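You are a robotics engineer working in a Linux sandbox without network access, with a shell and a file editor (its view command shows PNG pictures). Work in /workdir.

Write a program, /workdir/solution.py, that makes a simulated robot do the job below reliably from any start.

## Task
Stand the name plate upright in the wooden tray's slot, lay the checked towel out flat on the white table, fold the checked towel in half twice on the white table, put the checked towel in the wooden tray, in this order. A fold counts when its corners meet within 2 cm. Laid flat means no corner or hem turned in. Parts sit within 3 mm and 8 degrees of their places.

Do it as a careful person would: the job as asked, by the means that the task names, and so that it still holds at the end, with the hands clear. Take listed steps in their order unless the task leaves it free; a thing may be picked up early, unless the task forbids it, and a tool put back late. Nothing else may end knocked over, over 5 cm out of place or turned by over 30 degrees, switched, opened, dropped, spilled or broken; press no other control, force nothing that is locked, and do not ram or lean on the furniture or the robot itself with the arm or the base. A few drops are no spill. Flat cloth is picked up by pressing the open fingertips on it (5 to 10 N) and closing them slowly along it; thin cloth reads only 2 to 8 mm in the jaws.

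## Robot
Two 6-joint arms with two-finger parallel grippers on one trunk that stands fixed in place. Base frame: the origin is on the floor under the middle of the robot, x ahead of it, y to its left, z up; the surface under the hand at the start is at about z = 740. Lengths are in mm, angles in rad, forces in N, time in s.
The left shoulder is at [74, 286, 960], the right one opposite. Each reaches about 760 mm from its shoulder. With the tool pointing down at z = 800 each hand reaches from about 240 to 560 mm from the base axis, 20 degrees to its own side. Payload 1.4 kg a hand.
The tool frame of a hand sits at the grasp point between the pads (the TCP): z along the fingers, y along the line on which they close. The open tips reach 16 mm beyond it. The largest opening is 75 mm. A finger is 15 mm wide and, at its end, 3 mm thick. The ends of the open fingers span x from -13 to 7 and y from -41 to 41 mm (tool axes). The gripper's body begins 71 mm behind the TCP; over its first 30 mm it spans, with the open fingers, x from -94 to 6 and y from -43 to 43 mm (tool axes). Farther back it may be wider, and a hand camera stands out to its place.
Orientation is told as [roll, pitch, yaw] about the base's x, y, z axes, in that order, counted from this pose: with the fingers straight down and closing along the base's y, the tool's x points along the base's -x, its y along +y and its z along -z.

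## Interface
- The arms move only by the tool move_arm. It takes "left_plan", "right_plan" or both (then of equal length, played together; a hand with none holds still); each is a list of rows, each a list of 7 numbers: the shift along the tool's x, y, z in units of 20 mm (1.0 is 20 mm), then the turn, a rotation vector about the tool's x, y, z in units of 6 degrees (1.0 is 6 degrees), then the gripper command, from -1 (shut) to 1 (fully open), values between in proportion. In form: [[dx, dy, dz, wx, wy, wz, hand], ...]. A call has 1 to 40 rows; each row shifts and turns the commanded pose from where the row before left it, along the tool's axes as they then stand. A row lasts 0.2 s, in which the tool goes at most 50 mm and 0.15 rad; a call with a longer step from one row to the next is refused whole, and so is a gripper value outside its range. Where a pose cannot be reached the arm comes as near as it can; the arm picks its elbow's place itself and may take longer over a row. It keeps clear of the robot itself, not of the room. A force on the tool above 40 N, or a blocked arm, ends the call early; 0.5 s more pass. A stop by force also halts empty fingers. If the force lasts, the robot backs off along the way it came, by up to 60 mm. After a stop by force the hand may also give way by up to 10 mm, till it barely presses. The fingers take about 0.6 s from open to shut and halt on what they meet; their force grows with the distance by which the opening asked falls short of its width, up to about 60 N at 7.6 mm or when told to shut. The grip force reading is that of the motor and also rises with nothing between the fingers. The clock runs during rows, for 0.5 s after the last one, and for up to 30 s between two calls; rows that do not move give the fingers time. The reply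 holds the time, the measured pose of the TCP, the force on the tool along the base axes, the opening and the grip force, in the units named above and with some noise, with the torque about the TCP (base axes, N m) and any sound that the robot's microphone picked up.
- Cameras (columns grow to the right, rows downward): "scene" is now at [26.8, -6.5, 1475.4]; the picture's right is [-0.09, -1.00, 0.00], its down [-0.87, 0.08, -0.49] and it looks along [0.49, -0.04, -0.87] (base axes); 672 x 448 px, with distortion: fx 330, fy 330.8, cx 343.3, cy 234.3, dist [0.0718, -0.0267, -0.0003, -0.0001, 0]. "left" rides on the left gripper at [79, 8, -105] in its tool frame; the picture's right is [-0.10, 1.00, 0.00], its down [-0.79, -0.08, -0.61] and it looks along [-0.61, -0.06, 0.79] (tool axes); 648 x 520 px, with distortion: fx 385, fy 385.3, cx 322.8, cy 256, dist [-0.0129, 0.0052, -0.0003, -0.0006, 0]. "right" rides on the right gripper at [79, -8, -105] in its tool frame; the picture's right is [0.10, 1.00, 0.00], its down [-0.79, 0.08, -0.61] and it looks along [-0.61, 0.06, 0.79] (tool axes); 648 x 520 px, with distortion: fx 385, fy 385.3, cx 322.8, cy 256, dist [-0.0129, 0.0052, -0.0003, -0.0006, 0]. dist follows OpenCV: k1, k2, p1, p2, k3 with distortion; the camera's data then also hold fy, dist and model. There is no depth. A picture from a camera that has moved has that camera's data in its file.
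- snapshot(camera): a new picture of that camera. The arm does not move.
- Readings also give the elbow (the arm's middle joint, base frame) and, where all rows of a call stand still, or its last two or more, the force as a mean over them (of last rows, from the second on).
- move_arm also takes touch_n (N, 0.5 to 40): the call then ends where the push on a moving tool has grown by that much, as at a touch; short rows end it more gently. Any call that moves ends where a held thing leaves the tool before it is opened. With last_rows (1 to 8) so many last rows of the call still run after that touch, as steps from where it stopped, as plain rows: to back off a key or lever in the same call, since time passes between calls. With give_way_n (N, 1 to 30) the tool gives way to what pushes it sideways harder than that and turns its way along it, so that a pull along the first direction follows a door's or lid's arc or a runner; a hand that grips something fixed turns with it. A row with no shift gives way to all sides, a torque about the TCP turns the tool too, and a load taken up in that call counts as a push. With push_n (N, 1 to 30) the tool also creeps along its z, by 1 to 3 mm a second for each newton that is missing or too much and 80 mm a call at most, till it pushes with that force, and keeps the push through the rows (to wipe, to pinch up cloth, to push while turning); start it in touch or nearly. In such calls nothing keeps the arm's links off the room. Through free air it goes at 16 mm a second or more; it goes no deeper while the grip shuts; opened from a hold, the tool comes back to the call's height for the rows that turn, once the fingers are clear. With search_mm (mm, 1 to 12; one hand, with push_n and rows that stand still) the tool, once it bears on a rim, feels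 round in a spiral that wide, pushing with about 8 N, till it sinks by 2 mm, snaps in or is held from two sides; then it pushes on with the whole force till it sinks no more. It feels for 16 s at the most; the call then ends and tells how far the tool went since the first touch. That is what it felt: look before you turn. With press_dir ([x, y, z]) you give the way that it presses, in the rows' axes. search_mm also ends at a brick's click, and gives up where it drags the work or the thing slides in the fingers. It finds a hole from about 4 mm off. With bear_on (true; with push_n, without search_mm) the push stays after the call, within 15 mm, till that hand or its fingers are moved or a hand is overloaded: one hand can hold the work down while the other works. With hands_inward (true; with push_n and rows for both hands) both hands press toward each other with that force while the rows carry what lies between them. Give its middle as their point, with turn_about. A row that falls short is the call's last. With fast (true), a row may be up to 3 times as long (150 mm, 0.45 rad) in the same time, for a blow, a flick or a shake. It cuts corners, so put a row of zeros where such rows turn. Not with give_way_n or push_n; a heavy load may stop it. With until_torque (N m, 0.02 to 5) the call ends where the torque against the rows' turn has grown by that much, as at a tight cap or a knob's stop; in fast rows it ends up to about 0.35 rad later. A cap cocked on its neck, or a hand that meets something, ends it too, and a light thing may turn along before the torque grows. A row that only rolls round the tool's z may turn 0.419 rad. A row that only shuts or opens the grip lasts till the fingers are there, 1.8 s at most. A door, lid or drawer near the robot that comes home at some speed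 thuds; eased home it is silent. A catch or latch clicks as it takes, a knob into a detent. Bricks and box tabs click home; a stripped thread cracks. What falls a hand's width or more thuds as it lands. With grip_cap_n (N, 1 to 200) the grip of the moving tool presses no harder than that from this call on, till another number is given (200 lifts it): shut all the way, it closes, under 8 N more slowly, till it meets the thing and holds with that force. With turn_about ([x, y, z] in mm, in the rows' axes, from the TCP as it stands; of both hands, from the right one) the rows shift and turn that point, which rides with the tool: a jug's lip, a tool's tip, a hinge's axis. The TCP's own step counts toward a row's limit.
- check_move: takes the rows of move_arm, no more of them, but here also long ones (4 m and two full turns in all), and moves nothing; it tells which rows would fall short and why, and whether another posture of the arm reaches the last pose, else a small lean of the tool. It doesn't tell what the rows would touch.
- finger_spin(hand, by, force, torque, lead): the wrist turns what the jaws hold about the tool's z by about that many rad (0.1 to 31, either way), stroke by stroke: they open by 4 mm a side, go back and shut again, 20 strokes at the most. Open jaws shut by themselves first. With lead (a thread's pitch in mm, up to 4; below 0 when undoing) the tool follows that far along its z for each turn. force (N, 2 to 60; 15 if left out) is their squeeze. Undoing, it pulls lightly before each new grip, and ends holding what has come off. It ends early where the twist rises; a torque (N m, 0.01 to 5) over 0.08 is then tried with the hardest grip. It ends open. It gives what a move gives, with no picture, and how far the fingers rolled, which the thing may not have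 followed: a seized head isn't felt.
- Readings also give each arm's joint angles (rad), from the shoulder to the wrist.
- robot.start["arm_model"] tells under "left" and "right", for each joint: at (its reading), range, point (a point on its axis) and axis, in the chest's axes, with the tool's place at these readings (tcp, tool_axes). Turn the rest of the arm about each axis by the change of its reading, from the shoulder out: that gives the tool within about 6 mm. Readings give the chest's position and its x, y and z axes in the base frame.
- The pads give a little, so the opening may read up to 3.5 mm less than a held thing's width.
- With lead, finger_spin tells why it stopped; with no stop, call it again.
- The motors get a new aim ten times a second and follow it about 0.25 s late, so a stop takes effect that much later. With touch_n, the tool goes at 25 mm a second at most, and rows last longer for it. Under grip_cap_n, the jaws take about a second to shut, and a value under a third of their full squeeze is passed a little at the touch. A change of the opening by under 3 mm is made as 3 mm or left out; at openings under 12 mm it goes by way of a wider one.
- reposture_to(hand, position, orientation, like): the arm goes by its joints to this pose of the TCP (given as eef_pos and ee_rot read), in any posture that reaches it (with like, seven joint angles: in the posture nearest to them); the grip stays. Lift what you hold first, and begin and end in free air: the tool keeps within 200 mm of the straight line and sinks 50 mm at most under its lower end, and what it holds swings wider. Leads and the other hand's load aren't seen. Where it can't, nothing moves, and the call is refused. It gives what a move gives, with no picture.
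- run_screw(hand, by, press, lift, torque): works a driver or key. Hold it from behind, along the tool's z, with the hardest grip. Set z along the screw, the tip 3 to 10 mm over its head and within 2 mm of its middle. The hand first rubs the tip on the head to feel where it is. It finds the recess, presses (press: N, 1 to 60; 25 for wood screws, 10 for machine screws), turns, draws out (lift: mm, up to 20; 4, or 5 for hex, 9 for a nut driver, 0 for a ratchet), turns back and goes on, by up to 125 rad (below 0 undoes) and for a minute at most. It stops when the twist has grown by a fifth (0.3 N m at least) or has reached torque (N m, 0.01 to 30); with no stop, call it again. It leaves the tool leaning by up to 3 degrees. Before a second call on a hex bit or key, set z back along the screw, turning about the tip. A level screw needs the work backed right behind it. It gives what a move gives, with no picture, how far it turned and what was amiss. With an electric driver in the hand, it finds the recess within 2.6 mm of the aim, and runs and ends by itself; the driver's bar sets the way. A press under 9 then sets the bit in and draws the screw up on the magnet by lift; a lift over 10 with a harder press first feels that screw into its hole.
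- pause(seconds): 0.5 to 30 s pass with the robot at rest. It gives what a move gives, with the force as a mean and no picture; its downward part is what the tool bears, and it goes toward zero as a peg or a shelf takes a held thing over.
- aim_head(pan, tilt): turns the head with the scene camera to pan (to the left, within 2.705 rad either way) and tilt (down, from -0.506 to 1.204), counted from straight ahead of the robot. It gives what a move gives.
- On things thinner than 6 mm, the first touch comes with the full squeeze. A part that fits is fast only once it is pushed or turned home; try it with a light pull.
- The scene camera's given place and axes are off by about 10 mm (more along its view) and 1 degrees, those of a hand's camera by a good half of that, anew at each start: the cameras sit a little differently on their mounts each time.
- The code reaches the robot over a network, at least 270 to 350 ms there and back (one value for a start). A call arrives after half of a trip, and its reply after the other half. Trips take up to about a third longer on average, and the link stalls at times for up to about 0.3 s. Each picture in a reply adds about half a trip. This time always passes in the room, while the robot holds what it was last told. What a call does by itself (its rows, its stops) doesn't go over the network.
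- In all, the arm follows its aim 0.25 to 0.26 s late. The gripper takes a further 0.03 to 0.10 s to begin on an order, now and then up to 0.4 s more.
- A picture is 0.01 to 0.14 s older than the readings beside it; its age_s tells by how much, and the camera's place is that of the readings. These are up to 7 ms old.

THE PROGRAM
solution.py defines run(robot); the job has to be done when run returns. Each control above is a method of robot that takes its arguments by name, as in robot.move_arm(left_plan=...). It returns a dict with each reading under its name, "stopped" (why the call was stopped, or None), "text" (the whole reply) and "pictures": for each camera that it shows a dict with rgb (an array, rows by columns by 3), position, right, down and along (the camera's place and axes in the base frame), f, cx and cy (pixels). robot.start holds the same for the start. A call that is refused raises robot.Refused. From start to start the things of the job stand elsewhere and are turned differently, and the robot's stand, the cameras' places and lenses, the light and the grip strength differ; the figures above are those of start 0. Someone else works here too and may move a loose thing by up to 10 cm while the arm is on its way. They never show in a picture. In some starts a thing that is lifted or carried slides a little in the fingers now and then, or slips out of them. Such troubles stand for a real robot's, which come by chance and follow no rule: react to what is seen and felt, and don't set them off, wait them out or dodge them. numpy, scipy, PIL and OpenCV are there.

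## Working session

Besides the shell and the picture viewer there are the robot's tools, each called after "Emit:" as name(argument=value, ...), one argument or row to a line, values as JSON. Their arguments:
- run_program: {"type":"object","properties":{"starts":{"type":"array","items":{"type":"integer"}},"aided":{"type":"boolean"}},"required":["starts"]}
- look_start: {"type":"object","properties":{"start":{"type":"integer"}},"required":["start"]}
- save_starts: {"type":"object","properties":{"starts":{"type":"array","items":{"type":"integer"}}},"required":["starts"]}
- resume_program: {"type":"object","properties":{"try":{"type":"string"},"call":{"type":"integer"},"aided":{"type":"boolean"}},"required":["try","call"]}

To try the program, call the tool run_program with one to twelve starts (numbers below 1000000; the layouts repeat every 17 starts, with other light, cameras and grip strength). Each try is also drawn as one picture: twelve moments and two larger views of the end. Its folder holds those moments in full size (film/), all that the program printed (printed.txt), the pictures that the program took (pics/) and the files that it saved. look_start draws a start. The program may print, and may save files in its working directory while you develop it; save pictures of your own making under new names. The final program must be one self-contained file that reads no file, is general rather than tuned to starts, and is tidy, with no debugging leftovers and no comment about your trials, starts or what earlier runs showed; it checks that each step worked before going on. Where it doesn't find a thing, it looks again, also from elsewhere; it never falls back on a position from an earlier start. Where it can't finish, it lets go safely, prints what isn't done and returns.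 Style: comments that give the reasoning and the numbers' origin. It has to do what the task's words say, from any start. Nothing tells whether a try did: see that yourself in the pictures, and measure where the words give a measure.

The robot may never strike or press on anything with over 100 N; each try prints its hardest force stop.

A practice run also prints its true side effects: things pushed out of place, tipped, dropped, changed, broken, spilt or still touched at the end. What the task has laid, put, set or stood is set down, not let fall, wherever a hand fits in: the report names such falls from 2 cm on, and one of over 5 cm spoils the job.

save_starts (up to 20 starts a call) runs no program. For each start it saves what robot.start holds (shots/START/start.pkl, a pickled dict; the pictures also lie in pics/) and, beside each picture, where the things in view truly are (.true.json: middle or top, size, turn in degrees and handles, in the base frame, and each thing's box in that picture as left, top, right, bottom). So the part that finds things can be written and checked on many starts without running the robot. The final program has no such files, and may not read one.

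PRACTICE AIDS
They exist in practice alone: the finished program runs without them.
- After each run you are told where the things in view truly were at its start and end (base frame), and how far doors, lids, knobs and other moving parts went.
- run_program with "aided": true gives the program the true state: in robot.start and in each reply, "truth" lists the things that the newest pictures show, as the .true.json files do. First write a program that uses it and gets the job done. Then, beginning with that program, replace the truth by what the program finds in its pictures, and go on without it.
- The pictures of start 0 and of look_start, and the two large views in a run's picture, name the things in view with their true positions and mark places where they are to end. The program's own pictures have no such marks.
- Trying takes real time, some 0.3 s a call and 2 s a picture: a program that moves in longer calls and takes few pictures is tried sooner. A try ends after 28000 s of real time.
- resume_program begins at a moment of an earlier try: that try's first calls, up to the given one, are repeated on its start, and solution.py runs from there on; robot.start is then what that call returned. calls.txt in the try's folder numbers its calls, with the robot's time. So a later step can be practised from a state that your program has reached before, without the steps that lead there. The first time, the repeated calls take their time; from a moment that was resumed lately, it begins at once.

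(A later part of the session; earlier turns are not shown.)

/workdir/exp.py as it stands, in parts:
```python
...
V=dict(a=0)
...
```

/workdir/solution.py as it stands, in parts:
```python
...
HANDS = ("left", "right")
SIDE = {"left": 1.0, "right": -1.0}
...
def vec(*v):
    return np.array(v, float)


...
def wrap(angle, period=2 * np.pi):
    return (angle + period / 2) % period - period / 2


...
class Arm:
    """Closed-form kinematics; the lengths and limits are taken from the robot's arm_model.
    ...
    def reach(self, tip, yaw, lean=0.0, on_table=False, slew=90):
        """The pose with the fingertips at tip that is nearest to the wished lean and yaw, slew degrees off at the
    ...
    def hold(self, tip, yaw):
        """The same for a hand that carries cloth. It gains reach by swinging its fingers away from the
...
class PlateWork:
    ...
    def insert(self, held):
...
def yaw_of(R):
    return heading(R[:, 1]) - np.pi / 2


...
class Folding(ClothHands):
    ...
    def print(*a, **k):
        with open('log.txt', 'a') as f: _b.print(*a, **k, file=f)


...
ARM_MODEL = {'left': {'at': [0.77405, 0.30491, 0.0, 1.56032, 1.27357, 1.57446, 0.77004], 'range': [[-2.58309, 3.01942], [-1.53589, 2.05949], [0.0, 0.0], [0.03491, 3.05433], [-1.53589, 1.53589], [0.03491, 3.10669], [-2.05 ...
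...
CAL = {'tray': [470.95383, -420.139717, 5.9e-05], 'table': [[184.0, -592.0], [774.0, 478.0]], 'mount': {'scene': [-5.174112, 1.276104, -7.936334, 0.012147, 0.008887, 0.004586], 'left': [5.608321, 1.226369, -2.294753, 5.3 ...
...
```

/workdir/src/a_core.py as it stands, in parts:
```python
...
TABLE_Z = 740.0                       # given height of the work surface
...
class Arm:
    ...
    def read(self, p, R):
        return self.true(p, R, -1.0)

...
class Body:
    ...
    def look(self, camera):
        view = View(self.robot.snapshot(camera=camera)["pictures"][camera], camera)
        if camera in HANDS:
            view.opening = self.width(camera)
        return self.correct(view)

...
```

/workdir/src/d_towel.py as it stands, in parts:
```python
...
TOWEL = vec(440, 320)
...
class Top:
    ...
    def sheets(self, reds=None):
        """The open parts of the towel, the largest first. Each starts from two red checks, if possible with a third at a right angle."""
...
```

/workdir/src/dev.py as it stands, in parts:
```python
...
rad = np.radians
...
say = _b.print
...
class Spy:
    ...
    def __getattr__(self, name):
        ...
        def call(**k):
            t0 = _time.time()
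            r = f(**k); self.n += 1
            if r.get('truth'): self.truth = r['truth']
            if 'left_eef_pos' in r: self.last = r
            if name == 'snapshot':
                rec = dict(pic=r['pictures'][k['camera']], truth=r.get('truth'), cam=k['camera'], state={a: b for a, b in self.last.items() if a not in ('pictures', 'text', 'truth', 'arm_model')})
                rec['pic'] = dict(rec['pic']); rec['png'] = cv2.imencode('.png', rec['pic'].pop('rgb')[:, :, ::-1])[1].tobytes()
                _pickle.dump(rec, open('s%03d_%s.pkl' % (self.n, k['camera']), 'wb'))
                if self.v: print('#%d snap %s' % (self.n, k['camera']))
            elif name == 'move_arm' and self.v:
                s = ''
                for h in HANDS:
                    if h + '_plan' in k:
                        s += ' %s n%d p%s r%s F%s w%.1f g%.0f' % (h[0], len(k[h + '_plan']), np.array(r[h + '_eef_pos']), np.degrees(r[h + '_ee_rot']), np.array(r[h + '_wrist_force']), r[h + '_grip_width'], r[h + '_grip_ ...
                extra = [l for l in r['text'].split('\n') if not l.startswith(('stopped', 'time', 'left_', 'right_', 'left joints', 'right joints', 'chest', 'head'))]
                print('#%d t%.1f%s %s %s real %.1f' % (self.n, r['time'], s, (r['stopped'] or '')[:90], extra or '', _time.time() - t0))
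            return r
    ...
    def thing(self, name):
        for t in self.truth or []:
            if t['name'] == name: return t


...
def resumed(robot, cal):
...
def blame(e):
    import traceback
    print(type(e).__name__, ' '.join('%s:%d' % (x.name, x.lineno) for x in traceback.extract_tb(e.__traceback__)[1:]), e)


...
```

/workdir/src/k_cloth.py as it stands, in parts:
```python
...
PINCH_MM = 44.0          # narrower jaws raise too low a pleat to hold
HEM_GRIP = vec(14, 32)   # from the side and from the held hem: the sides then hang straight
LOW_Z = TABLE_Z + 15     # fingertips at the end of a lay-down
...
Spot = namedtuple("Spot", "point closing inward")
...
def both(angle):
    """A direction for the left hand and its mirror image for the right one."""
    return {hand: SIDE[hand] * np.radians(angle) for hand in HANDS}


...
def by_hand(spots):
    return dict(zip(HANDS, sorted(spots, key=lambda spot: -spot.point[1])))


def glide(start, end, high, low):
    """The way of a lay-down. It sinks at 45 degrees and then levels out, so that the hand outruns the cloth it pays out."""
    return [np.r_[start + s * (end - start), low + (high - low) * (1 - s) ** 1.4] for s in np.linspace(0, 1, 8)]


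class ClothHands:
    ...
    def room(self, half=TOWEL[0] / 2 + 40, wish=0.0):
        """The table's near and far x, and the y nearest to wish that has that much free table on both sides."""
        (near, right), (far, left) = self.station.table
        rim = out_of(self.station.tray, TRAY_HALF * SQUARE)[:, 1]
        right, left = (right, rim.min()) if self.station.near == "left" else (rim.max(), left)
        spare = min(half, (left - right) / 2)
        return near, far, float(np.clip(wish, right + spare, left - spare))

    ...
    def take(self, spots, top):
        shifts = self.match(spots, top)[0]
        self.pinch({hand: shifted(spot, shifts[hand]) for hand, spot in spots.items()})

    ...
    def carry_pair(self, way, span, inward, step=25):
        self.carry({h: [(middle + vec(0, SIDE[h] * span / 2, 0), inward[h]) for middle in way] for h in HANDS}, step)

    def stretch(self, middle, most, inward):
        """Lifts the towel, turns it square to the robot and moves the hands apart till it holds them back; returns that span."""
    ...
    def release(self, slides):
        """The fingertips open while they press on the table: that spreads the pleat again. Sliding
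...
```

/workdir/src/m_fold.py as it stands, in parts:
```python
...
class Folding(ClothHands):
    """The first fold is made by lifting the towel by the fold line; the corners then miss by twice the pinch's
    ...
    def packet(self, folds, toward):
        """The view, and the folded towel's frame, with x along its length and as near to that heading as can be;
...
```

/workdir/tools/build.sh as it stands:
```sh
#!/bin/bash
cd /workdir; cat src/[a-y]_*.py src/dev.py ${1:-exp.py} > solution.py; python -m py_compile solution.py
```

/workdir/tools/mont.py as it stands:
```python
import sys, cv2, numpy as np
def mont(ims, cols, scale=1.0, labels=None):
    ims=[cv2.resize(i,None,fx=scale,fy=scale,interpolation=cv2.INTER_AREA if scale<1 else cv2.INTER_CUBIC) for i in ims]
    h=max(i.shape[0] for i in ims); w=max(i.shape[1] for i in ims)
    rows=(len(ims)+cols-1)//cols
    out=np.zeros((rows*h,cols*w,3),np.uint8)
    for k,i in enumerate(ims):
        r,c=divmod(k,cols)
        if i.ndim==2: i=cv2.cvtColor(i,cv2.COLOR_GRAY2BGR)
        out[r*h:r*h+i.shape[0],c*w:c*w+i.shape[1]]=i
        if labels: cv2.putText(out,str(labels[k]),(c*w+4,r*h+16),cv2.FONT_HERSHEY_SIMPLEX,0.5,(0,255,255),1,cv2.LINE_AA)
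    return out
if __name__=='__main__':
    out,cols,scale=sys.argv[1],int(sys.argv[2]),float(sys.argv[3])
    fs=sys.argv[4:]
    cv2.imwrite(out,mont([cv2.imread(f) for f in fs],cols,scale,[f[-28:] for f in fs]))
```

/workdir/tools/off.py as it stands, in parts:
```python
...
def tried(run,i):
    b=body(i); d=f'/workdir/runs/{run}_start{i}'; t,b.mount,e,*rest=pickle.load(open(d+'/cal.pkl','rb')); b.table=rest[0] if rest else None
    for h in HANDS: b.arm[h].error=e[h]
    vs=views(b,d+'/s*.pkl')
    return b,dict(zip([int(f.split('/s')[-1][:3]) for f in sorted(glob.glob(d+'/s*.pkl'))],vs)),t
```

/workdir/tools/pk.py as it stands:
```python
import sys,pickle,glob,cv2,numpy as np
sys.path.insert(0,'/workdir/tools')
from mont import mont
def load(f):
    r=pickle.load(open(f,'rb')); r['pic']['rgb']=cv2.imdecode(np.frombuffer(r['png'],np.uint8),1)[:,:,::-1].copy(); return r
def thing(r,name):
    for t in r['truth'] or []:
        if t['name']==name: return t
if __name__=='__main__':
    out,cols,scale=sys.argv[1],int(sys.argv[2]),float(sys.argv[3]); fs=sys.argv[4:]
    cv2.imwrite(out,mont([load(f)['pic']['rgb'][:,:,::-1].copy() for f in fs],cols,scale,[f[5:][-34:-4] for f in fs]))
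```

```bash
cd /workdir; ls runs/097_start5; cat runs/097_start5/calls.txt | tail -45 | cut -c1-220; cat runs/097_start5/log.txt | grep -v level | cut -c1-250
```

```text
cal.pkl
calls.txt
film
film.png
log.txt
pics
printed.txt
s002_scene.pkl
s004_left.pkl
s005_right.pkl
s007_left.pkl
s008_right.pkl
s023_scene.pkl
s029_scene.pkl
s031_left.pkl
s032_right.pkl
solution.py
115 258.5 s move_arm
116 259.6 s move_arm
117 267.0 s move_arm
118 269.3 s move_arm
119 271.5 s move_arm
120 274.4 s move_arm
121 276.2 s move_arm
122 280.5 s move_arm
123 280.8 s snapshot
124 282.3 s pause
125 282.6 s snapshot
126 287.7 s move_arm
127 288.1 s snapshot
128 288.7 s snapshot
129 290.6 s move_arm
130 290.9 s snapshot
131 291.5 s snapshot
132 292.8 s move_arm
133 294.9 s move_arm
134 296.1 s move_arm
135 297.4 s move_arm
136 300.1 s move_arm
137 301.5 s move_arm
138 304.4 s move_arm
139 305.4 s move_arm
140 306.5 s move_arm
141 312.0 s move_arm
142 313.8 s move_arm
143 316.4 s move_arm
144 318.4 s move_arm
145 322.9 s move_arm
146 323.2 s snapshot
147 328.8 s move_arm
148 331.3 s move_arm
149 335.9 s move_arm
150 338.0 s move_arm
151 342.0 s move_arm
152 342.3 s snapshot
153 348.6 s move_arm
154 348.9 s snapshot
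155 349.5 s snapshot
156 351.6 s move_arm
157 353.7 s move_arm
158 357.0 s move_arm
159 359.2 s move_arm
   offset [-4.  6.] 0.96 240
   offset [ 0. -2.] 0.98 240
   offset [-2.  0.] 0.98 70
   offset [2. 0.] 0.98 70
#14 l 417,204 y-90 w2.3 c2 d138 r-0.4 M-0.02 z1 F6
#14 r 420,-203 y90 w2.3 c0 d136 r0.9 M0.02 z2 F6
  span 424 lag 6
#23 t323 FOLD [422. 187.] -90.0 [438. 168.] 44 true 225,-60,2 219,-85,0 -214,-87,2 -207,-80,0 gaps [25, 10, 433, 434, 441, 427]
#29 t342 FOLD [503. 138.] -138.0 [441. 171.] 44 true 224,-63,2 217,-88,0 -190,-98,2 -183,-90,0 gaps [26, 10, 408, 408, 415, 401]
   end [  5.3 -13. ] [-13.7 150.9] [-2.7 -9.8] [array([279.1,  56.6]), array([378.2, -58.1])]
   end [1.4 0. ] [-11.2 151. ] [ 3.  -2.3] [array([278.7,  56.2]), array([376.5, -59.4])]
#32 t349 FOLD [328.  -2.] -144.0 [-11. 151.] None true 5,-49,2 1,-75,0 -403,-126,2 -397,-118,0 gaps [26, 10, 408, 408, 415, 401]
#35 edge [('l', 2.7, array([ 2.2, -2.7,  1. ])), ('r', 2.0, array([ 6.7, -1.7,  2.8]))]
Lost fold_across:2016 carry_end:1999 thin [2.7, 2.0]
```

```bash
cd /workdir; cat runs/097_start5/printed.txt | tail -20 | cut -c1-400; python tools/pk.py tmp/a.png 2 1.0 runs/097_start5/s023_scene.pkl runs/097_start5/s029_scene.pkl runs/097_start5/s031_left.pkl runs/097_start5/s032_right.pkl; cat tools/crop.py
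```

```text
not done Lost('thin [2.7, 2.0]')
{'a': 0} #14 l 417,204 y-90 w2.3 c2 d138 r-0.4 M-0.02 z1 F6
#14 r 420,-203 y90 w2.3 c0 d136 r0.9 M0.02 z2 F6
  span 424 lag 6
#23 t323 FOLD [422. 187.] -90.0 [438. 168.] 44 true 225,-60,2 219,-85,0 -214,-87,2 -207,-80,0 gaps [25, 10, 433, 434, 441, 427]
#29 t342 FOLD [503. 138.] -138.0 [441. 171.] 44 true 224,-63,2 217,-88,0 -190,-98,2 -183,-90,0 gaps [26, 10, 408, 408, 415, 401]
   end [  5.3 -13. ] [-13.7 150.9] [-2.7 -9.8] [array([279.1,  56.6]), array([378.2, -58.1])]
   end [1.4 0. ] [-11.2 151. ] [ 3.  -2.3] [array([278.7,  56.2]), array([376.5, -59.4])]
#32 t349 FOLD [328.  -2.] -144.0 [-11. 151.] None true 5,-49,2 1,-75,0 -403,-126,2 -397,-118,0 gaps [26, 10, 408, 408, 415, 401]
#35 edge [('l', 2.7, array([ 2.2, -2.7,  1. ])), ('r', 2.0, array([ 6.7, -1.7,  2.8]))]
Lost fold_across:2016 carry_end:1999 thin [2.7, 2.0]

"""crop.py out cols scale files: the region round the fingertips of hand pictures"""
import sys; sys.path.insert(0,'/workdir/tools')
from pk import *
out,cols,scale=sys.argv[1],int(sys.argv[2]),float(sys.argv[3]); fs=[f for f in sys.argv[4:] if 'scene' not in f]
cv2.imwrite(out,mont([load(f)['pic']['rgb'][40:340,170:490,::-1].copy() for f in fs],cols,scale,[f[5:8]+f[-15:-4] for f in fs]))
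```

View /workdir/tmp/a.png

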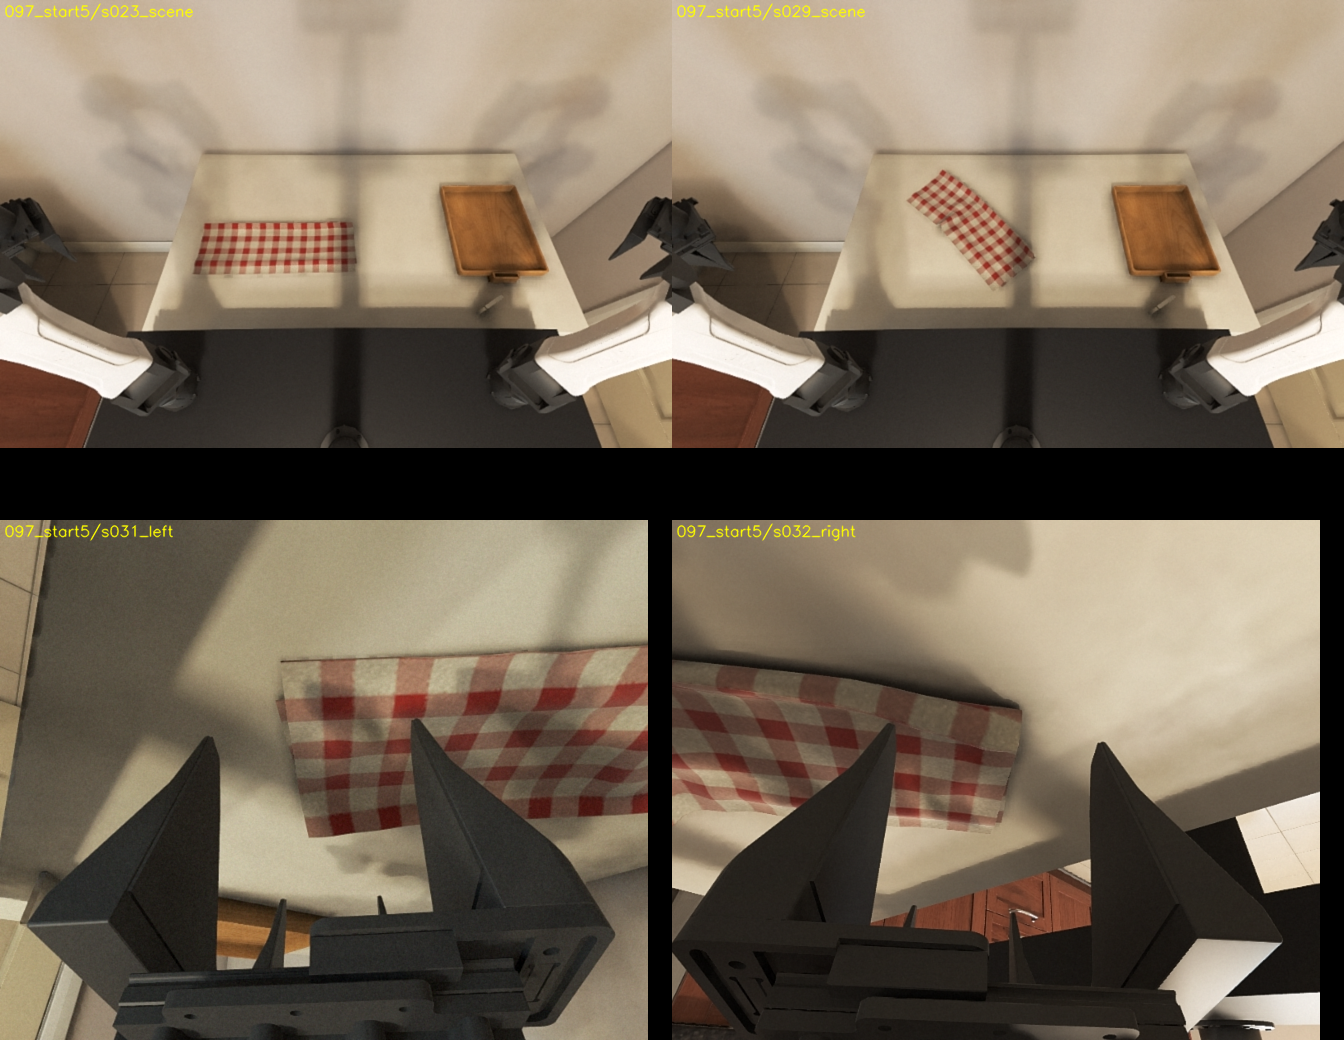

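```bash
cd /workdir; ls runs/097_start5/film; cat runs/097_start5/calls.txt | head -3; grep -n -i "stop\|force" runs/097_start5/*.txt | head
```

```text
00_0s.png
01_20s.png
02_53s.png
03_73s.png
04_98s.png
05_128s.png
06_163s.png
07_191s.png
08_246s.png
09_281s.png
10_323s.png
11_359s.png
1 3.6 s move_arm
2 5.0 s aim_head
3 5.2 s snapshot
```

```bash
cd /workdir; cat tools/off.py; cat > tmp/q1.py <<'E'
import sys; sys.path.insert(0,'/workdir'); sys.path.insert(0,'/workdir/tools')
from solution import *
arm={h:Arm(ARM_MODEL[h],vec(0,0,960)) for h in HANDS}
for h in HANDS: arm[h].error=np.array(CAL['error'][h])
def show(pose):
    if pose is None: return None
    p,R=pose; return 'yaw %.0f z-axis %s'%(np.degrees(wrap(yaw_of(R))), np.round(R[:,2],2))
for h,y in (('left',392),('right',-32)):
    for x in (420,480,502):
        print(h,x,'hold',show(arm[h].hold(vec(x,y,755),-SIDE[h]*np.pi/2)),'reach',show(arm[h].reach(vec(x,y,740),-SIDE[h]*np.pi/2,0,True,40)))
E
python tmp/q1.py; for s in 0 1 2 3 4 5 6 7 8 9 10 11 12 13 14 15 16; do [ -f runs/057_start$s/log.txt ] && echo $s $(grep FOLD runs/057_start$s/log.txt | head -1 | cut -c1-170); done
```

```text
"""offline helpers: the program's namespace and a Body without a robot"""
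import sys,glob,pickle,types; sys.path.insert(0,'/workdir/tools')
from pk import load,thing
from mont import mont
src=''.join(open(f).read() for f in sorted(glob.glob('/workdir/src/[a-z]_*.py')))
exec(compile(src,'sol','exec'),globals())
np.set_printoptions(precision=1,suppress=True,linewidth=220)
def body(i=0):
    return Body(types.SimpleNamespace(start=pickle.load(open(f'/workdir/shots/{i%17}/start.pkl','rb'))))
def views(b,pat):
    rs=[load(f) for f in sorted(glob.glob(pat))]
    vs=[b.correct(View(r['pic'],r['cam'])) for r in rs]
    for v,r in zip(vs,rs):
        v.rec=r
        if v.camera in HANDS: v.opening=r['state'].get(v.camera+'_grip_width',75)
    return vs
def dots(v,uv,col=(0,255,0),im=None,r=1):
    im=v.rgb[:,:,::-1].copy() if im is None else im
    for p in np.reshape(uv,(-1,2)): cv2.circle(im,(int(p[0]*8),int(p[1]*8)),r*8,col,-1,cv2.LINE_AA,3)
    return im
def calibrated(i,run='024'):
    cal=pickle.load(open('/workdir/tmp/cal.pkl','rb')); b=body(i); t,b.mount,e=cal[i]
    for h in HANDS: b.arm[h].error=e[h]
    vs=views(b,f'/workdir/runs/{run}_start{i}/s*.pkl')
    for h in HANDS: b.fingers[h]=find_fingers([v for v in vs[:9] if v.camera==h])[1]
    return b,[b.correct(v) for v in vs],t
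def plane(v,o,a,c,ha,hc,res):
    A,C=np.meshgrid(np.arange(-ha,ha+1e-6,res),np.arange(-hc,hc+1e-6,res))
    uv=v.project(o+A[...,None]*a+C[...,None]*c).astype(np.float32)
    return cv2.remap(v.rgb[:,:,::-1].copy(),uv[...,0],uv[...,1],cv2.INTER_CUBIC)
def tried(run,i):
    b=body(i); d=f'/workdir/runs/{run}_start{i}'; t,b.mount,e,*rest=pickle.load(open(d+'/cal.pkl','rb')); b.table=rest[0] if rest else None
    for h in HANDS: b.arm[h].error=e[h]
    vs=views(b,d+'/s*.pkl')
    return b,dict(zip([int(f.split('/s')[-1][:3]) for f in sorted(glob.glob(d+'/s*.pkl'))],vs)),t
left 420 hold yaw -90 z-axis [ 0.  0. -1.] reach yaw -90 z-axis [ 0.  0. -1.]
left 480 hold yaw -90 z-axis [ 0.  0. -1.] reach yaw -90 z-axis [ 0.  0. -1.]
left 502 hold yaw -90 z-axis [ 0.  0. -1.] reach yaw -90 z-axis [ 0.  0. -1.]
right 420 hold yaw 90 z-axis [ 0.  0. -1.] reach yaw 90 z-axis [ 0.  0. -1.]
right 480 hold yaw 90 z-axis [ 0.1  0.  -1. ] reach yaw 90 z-axis [ 0.  0. -1.]
right 502 hold yaw 90 z-axis [ 0.1  0.  -1. ] reach yaw 90 z-axis [ 0.   0.2 -1. ]
0
1
2
3
4
5 #152 t338 FOLD [426. 4.] 90.0 [434. 158.] 44 true -217,-72,1 -216,-69,0 217,-63,0 212,-69,2 gaps [3, 8, 430, 434, 435, 429]
6
7
8 #148 t340 FOLD [430. 1.] 88.0 [434. 156.] 44 true -223,-64,3 -221,-63,1 212,-63,0 213,-67,2 gaps [3, 4, 437, 434, 436, 435]
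9 #135 t304 FOLD [417. -2.] -91.0 [442. 157.] 41 true 215,53,0 207,72,1 -221,73,1 -216,67,0 gaps [20, 7, 432, 429, 438, 424]
11
13 #155 t348 FOLD [433. 99.] -91.0 [438. 156.] 44 true 213,75,0 204,79,5 -223,73,1 -218,69,0 gaps [11, 6, 432, 428, 437, 423]
```

```bash
cd /workdir; grep -v "level\|offset\|snap\|real" runs/057_start9/log.txt | tail -22 | cut -c1-200; ls runs/057_start9/*.pkl | tail -22 | tr '\n' ' '; cat tools/top.py; cat tools/big.py
```

```text
#74 r 350,-18 y154 w2.8 c1 d61 r2.8 M0.05 z3 F8
  span 358 lag 16
#80 t190 open 0.45(9,1,1,15) [34, 3] 0.69 1.37 1.27 1.69 faults 152 slack 28
#85 t202 open 0.51(8,1,1,0) [39, 3, 2] 0.13 1.28 0.85 1.73 faults 143 slack 16
  hem 0 [ 0. 40.]
#96 l 574,189 y-133 w2.1 c3 d33 r1.1 M0.08 z4 F6
#96 r 369,-50 y52 w2.0 c0 d88 r-0.1 M-0.09 z3 F7
  span 346 lag 14
#106 t248 open 0.97(7,0,0,0) [88] 0.11 0.10 0.08 0.07 faults 0 slack 8
   nick 0 1.25 0.93
   nick 2 0.86 0.92
#126 l 406,181 y-90 w2.4 c2 d137 r-1.1 M-0.06 z1 F8
#126 r 416,-215 y91 w2.2 c0 d119 r0.5 M0.01 z1 F6
  span 424 lag 11
#135 t304 FOLD [417.  -2.] -91.0 [442. 157.] 41 true 215,53,0 207,72,1 -221,73,1 -216,67,0 gaps [20, 7, 432, 429, 438, 424]
#145 r 419,0 y-1 w3.2 c1 d195 r-0.0 M-0.06 z3 F8
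#152 t347 FOLD [452.  -4.] -3.0 [225. 163.] 13 true 112,60,0 92,73,5 79,92,2 105,68,0 gaps [24, 35, 10, 23, 46, 14]
#163 r 339,11 y87 w2.4 c2 d189 r-2.5 M-0.11 z3 F10
Lost stow:1883 take_layers:1868 
#168 t378 FOLD [457. -12.] -6.0 [226. 166.] 15 true 110,60,0 87,75,5 78,92,2 104,67,0 gaps [27, 35, 9, 19, 44, 19]
#177 r 345,9 y84 w2.9 c2 d185 r-2.4 M0.06 z3 F10
#184 t423 FOLD [ 515. -377.] -1.0 [0. 0.] None true 129,44,6 94,92,7 101,66,7 126,33,6 gaps [58, 41, 11, 26, 35, 66]
runs/057_start9/s088_right.pkl runs/057_start9/s090_left.pkl runs/057_start9/s091_right.pkl runs/057_start9/s106_scene.pkl runs/057_start9/s108_right.pkl runs/057_start9/s110_right.pkl runs/057_start9/s112_left.pkl runs/057_start9/s114_left.pkl runs/057_start9/s116_left.pkl runs/057_start9/s117_right.pkl runs/057_start9/s119_left.pkl runs/057_start9/s120_right.pkl runs/057_start9/s135_scene.pkl runs/057_start9/s137_right.pkl runs/057_start9/s139_right.pkl runs/057_start9/s152_scene.pkl runs/057_start9/s154_right.pkl runs/057_start9/s156_right.pkl runs/057_start9/s168_scene.pkl runs/057_start9/s170_right.pkl runs/057_start9/s172_right.pkl runs/057_start9/s184_scene.pkl import sys; sys.path.insert(0,'/workdir/tools'); sys.path.insert(0,'/workdir/src')
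from pk import *
from a_core import View
def top(f,x=(150,750),y=(-300,480),res=1.0,z=741):
    r=load(f); v=View(r['pic'])
    X,Y=np.meshgrid(np.arange(x[1],x[0],-res),np.arange(y[1],y[0],-res),indexing='ij')
    uv=v.project(np.stack([X,Y,X*0+z],-1)).astype(np.float32)
    im=cv2.remap(v.rgb[:,:,::-1].copy(),uv[...,0],uv[...,1],cv2.INTER_CUBIC)
    t=thing(r,'checked towel') if r['truth'] else None
    if t:
        for k,c in enumerate(t['own_corners']):
            q=v.on_level(v.project(np.array(c)),z)
            cv2.circle(im,(int((y[1]-q[1])/res),int((x[1]-q[0])/res)),3,(255,0,0),-1)
    return im
if __name__=='__main__':
    out,cols,res=sys.argv[1],int(sys.argv[2]),float(sys.argv[3]); fs=sys.argv[4:]
    cv2.imwrite(out,mont([top(f,res=res) for f in fs],cols,1.0,[f[5:][-34:-4] for f in fs]))
"""big.py out res cols run:start:call ... : top views centred on the towel"""
import sys; sys.path.insert(0,'/workdir/tools')
from off import *
out,res,cols=sys.argv[1],float(sys.argv[2]),int(sys.argv[3]); ims=[]; cache={}
for a in sys.argv[4:]:
    run,i,k=a.split(':'); i=int(i); k=int(k)
    if (run,i) not in cache: cache[run,i]=tried(run,i)
    b,vs,t=cache[run,i]; k=k if k>=0 else [n for n,v in vs.items() if v.camera=='scene'][k]; v=vs[k]; tw=thing(v.rec,'checked towel'); tc=np.array(tw['own_corners'])
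    c=at_height((tc.min(0)+tc.max(0))/2,741.5); im=plane(v,c,vec(0,-1,0),vec(-1,0,0),260,200,res)
    im=np.clip(im*(215/np.percentile(im.max(2),90)),0,255).astype(np.uint8)
    for q in tc:
        z=q[2]; q=v.on_level(v.project(q),741.5)-c; q=(int((260-q[1])/res),int((200-q[0])/res))
        cv2.circle(im,q,2,(255,0,0),-1); cv2.putText(im,'%d'%(z-741),(q[0]+4,q[1]+12),0,0.4,(255,0,0),1)
    cv2.putText(im,'%s:%d #%d %s'%(run,i,k,tw['lies_open']),(3,13),0,0.45,(0,0,0),1,cv2.LINE_AA); ims.append(im)
cv2.imwrite(out,mont(ims,cols))
```

```bash
cd /workdir; cat > tmp/q2.py <<'E'
import sys; sys.path.insert(0,'/workdir/tools')
from off import *
for run,i in (('057',9),('057',5),('057',8),('057',13)):
    L=open(f'runs/{run}_start{i}/log.txt').read().split('\n')
    k=[n for n,l in enumerate(L) if 'FOLD' in l][0]
    pin=[l for l in L[:k] if ' w' in l and ' d' in l and ' M' in l][-2:]
    n=int(pin[0].split()[0][1:])
    b,vs,t=tried(run,i); ks=[q for q in vs if q<n][-2:]
    c=np.array(thing(vs[ks[-1]].rec,'checked towel')['own_corners'])
    print(i,pin,ks,'\n',c,(c[0]+c[1])/2,(c[2]+c[3])/2)
    print([l for l in L[:k] if 'offset' in l][-4:])
E
python tmp/q2.py; python tools/big.py tmp/a.png 1.0 2 057:9:106 057:9:135
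```

```text
9 ['#126 l 406,181 y-90 w2.4 c2 d137 r-1.1 M-0.06 z1 F8', '#126 r 416,-215 y91 w2.2 c0 d119 r0.5 M0.01 z1 F6'] [119, 120] 
 [[ 262. -234.  748.]
 [ 571. -218.  741.]
 [ 560.  201.  741.]
 [ 247.  200.  741.]] [ 416.5 -226.   744.5] [403.5 200.5 741. ]
['   offset [-4. 10.] 0.96 240', '   offset [2. 2.] 0.98 240', '   offset [2. 2.] 0.98 70', '   offset [0. 6.] 0.96 70']
5 ['#143 l 417,204 y-90 w2.3 c3 d138 r-0.3 M0.08 z1 F6', '#143 r 420,-203 y90 w2.3 c0 d137 r1.0 M0.03 z1 F8'] [136, 137] 
 [[ 572. -216.  741.]
 [ 258. -217.  741.]
 [ 258.  221.  743.]
 [ 572.  217.  743.]] [ 415.  -216.5  741. ] [415. 219. 743.]
['   offset [-4.  6.] 0.97 240', '   offset [ 0. -4.] 0.97 240', '   offset [-2.  0.] 0.98 70', '   offset [2. 0.] 0.98 70']
8 ['#139 l 420,201 y-91 w2.7 c2 d136 r-0.1 M0.08 z1 F8', '#139 r 422,-204 y89 w2.3 c0 d129 r0.4 M0.01 z1 F9'] [133, 134] 
 [[ 566. -224.  742.]
 [ 253. -218.  741.]
 [ 264.  220.  742.]
 [ 579.  212.  743.]] [ 409.5 -221.   741.5] [421.5 216.  742.5]
['   offset [-6.  4.] 0.96 240', '   offset [ 2. -2.] 0.98 240', '   offset [-6. -2.] 0.98 70', '   offset [4. 2.] 0.98 70']
13 ['#146 l 415,291 y-91 w2.3 c3 d129 r-0.3 M-0.02 z2 F8', '#146 r 413,-109 y90 w2.3 c0 d133 r0.9 M0.10 z2 F7'] [138, 139] 
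 [[ 264. -129.  744.]
 [ 576. -120.  744.]
 [ 581.  307.  741.]
 [ 267.  308.  742.]] [ 420.  -124.5  744. ] [424.  307.5 741.5]
['   offset [-14.  12.] 0.98 240', '   offset [-2.  8.] 0.98 240', '   offset [-10.   8.] 0.98 70', '   offset [-6. 10.] 0.97 70']
```

View /workdir/tmp/a.png

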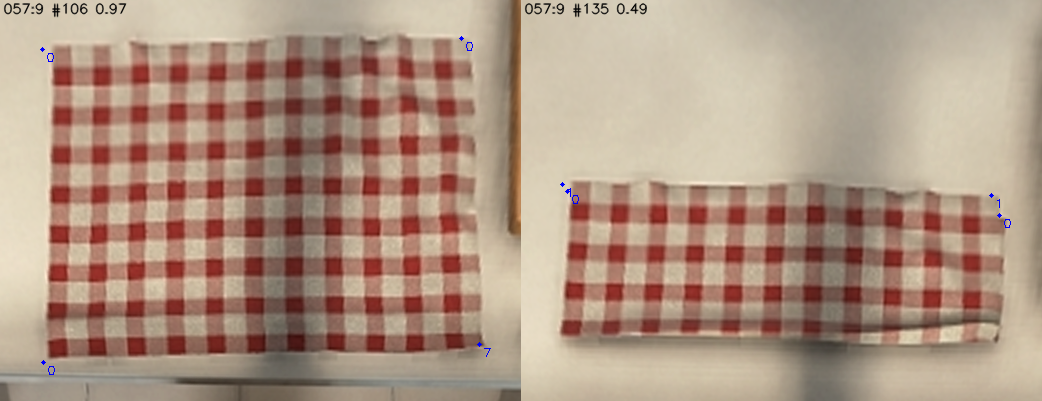

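```bash
cd /workdir; python - <<'E'
import re
s=open('src/dev.py').read()
s=s.replace("""            if 'left_eef_pos' in r: self.last = r
""","""            if 'left_eef_pos' in r: self.last = r
            if name != 'snapshot' and r.get('stopped') and 'touch_n' not in k and not self.v: print('#%d STOPPED %s' % (self.n, r['stopped'][:100]), [np.round(r[h + '_wrist_force']) for h in HANDS])
            if V.get('trace') and name == 'move_arm' and self.thing('checked towel'):
                print('#%d' % self.n, ' '.join('%d,%d,%d' % (c[0], c[1], c[2] - 741) for c in self.thing('checked towel')['own_corners']), '|', ' '.join('%d,%d,%d w%.1f' % (*r[h + '_eef_pos'], r[h + '_grip_width']) for h in HANDS))
""")
open('src/dev.py','w').write(s)
E
cat > tmp/eF1.py <<'E'
def run(robot):
    r,s=resumed(robot,CAL); f=Folding(s); b=s.body; side=-1
    try:
        sheet=f.look().sheets()[0]; v=160; way=V.get('way',1); end=V.get('end',480); aside=V.get('aside',180)
        frames = sheet.frames(vec((HEM_GRIP[0], v), (TOWEL[0] - HEM_GRIP[0], v)))
        f.take(by_hand(Spot(frame[:2], frame[2] + np.pi / 2, frame[2] + turn) for frame, turn in zip(frames, (0, np.pi))), sheet.top)
        for h in HANDS: b.look(h)
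        y, hanging = f.room(wish=aside)[2], max(v, TOWEL[1] - v)
        span = f.stretch(vec(450, y, TABLE_Z + hanging + 25), TOWEL[0] - 16, both(-90))
        b.look('scene')
        f.carry_pair(glide(vec(end - way * (hanging + 55), y), vec(end, y), TABLE_Z + hanging + 10, LOW_Z), span, both(-90))
        for h in HANDS: b.look(h)
        f.release(dict.fromkeys(HANDS, vec(way * PINCH_MM / 2, 0, 0)))
        for h in HANDS: b.look(h)
        f.packet(1,rad(-90))
    except Exception as e: blame(e); say('not done', repr(e))
    say(V,''.join(l for l in open('log.txt') if 'offset' not in l and 'level' not in l)[-4000:])
E
cat > tools/f.sh <<'E'
#!/bin/bash
cd /workdir; (cat tmp/cal$1.py; echo "V=dict($2)"; cat tmp/e${3:-F}.py) > exp.py; tools/build.sh; python -c "import solution"
E
tools/f.sh 57_5 "trace=1" F1
```

```text
(no output)
```

Emit:
resume_program(
  try="057_start5",
  call=123,
  aided=true,
)

```text
start 5: the program ran to its end; ended at 332 s after 30 calls; force stops 0; side effects: none; picture: runs/098_start5/film.png
truly, at the start (base frame, mm): name plate middle [238.0, -357.0, 768.0], turned -58.0 degrees; checked towel middle [447.0, 238.0, 759.0], its own corners [[408.0, 245.0, 741.0], [339.0, 164.0, 770.0], [445.0, 144.0, 741.0], [608.0, 287.0, 741.0]], 30% lying open; white table top [480.0, -55.0, 740.0], turned -90.0 degrees; linen tray top [470.0, -420.0, 746.0], turned -90.0 degrees; wooden tray middle [461.0, -420.0, 755.0], turned -90.0 degrees
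truly, at the end (base frame, mm): name plate middle [238.0, -357.0, 768.0], turned -58.0 degrees; checked towel middle [415.0, 186.0, 743.0], its own corners [[433.0, -33.0, 741.0], [327.0, -26.0, 741.0], [334.0, 409.0, 743.0], [405.0, 394.0, 741.0]], 52% lying open; white table top [480.0, -55.0, 740.0], turned -90.0 degrees; linen tray top [470.0, -420.0, 746.0], turned -90.0 degrees; wooden tray middle [461.0, -420.0, 755.0], turned -90.0 degrees
{'trace': 1} #3 572,-216,0 258,-217,0 258,221,2 572,217,2 | 419,277,909 w74.9 419,-277,908 w74.9
#6 572,-216,0 258,-217,0 258,221,2 572,217,2 | 415,208,790 w74.9 421,-206,788 w74.9
#9 572,-216,0 258,-217,0 258,221,2 572,217,2 | 415,205,784 w44.1 420,-205,783 w43.7
#10 572,-216,0 258,-217,0 258,221,2 572,217,2 | 419,203,757 w44.1 422,-205,755 w43.7
#11 572,-216,0 258,-217,0 258,221,2 572,217,2 | 419,204,756 w44.1 423,-205,755 w43.7
#12 572,-216,0 258,-217,0 258,221,2 572,217,2 | 419,204,756 w44.1 423,-206,755 w43.7
#13 538,-224,0 282,-219,0 280,220,2 560,212,2 | 421,204,757 w2.3 426,-205,755 w2.0
#14 540,-224,0 274,-215,0 281,222,2 558,211,2 | 419,204,772 w2.3 421,-205,770 w2.0
#14 l 417,204 y-90 w2.3 c2 d138 r-0.3 M0.02 z1 F5
#14 r 420,-203 y90 w2.0 c0 d121 r1.0 M0.05 z1 F6
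#17 506,-43,70 458,-27,29 437,407,42 459,389,39 | 449,376,937 w2.3 449,-20,939 w2.0
#18 492,-39,61 450,-26,25 454,409,39 465,392,39 | 448,387,937 w2.3 450,-28,936 w2.0
#19 451,-42,58 449,-24,22 452,412,42 467,392,44 | 449,390,940 w2.3 449,-30,935 w2.0
  span 424 lag 6
#21 426,-36,0 320,-24,0 343,414,2 414,396,0 | 478,389,773 w2.3 477,-29,773 w2.0
#24 437,-34,0 328,-26,0 346,413,2 417,395,0 | 485,390,757 w2.3 484,-29,757 w2.0
#25 433,-33,0 327,-26,0 334,408,2 405,394,0 | 498,391,757 w52.6 502,-29,758 w52.3
#26 433,-33,0 327,-26,0 334,409,2 405,394,0 | 500,391,812 w52.3 498,-36,806 w52.3
#29 433,-33,0 327,-26,0 334,409,2 405,394,0 | 249,522,978 w52.3 252,-518,980 w52.3
#30 t332 FOLD [416. 190.] -92.0 [443. 173.] 44 true 222,25,0 219,-80,0 -215,-90,2 -203,-18,0 gaps [106, 72, 427, 435, 452, 427]
```

```bash
cd /workdir; python tools/pk.py tmp/a.png 3 0.75 runs/098_start5/s007_left.pkl runs/098_start5/s008_right.pkl runs/098_start5/s020_scene.pkl runs/098_start5/s015_left.pkl runs/098_start5/s016_right.pkl runs/098_start5/s023_right.pkl && echo ok
```

```text
ok
```

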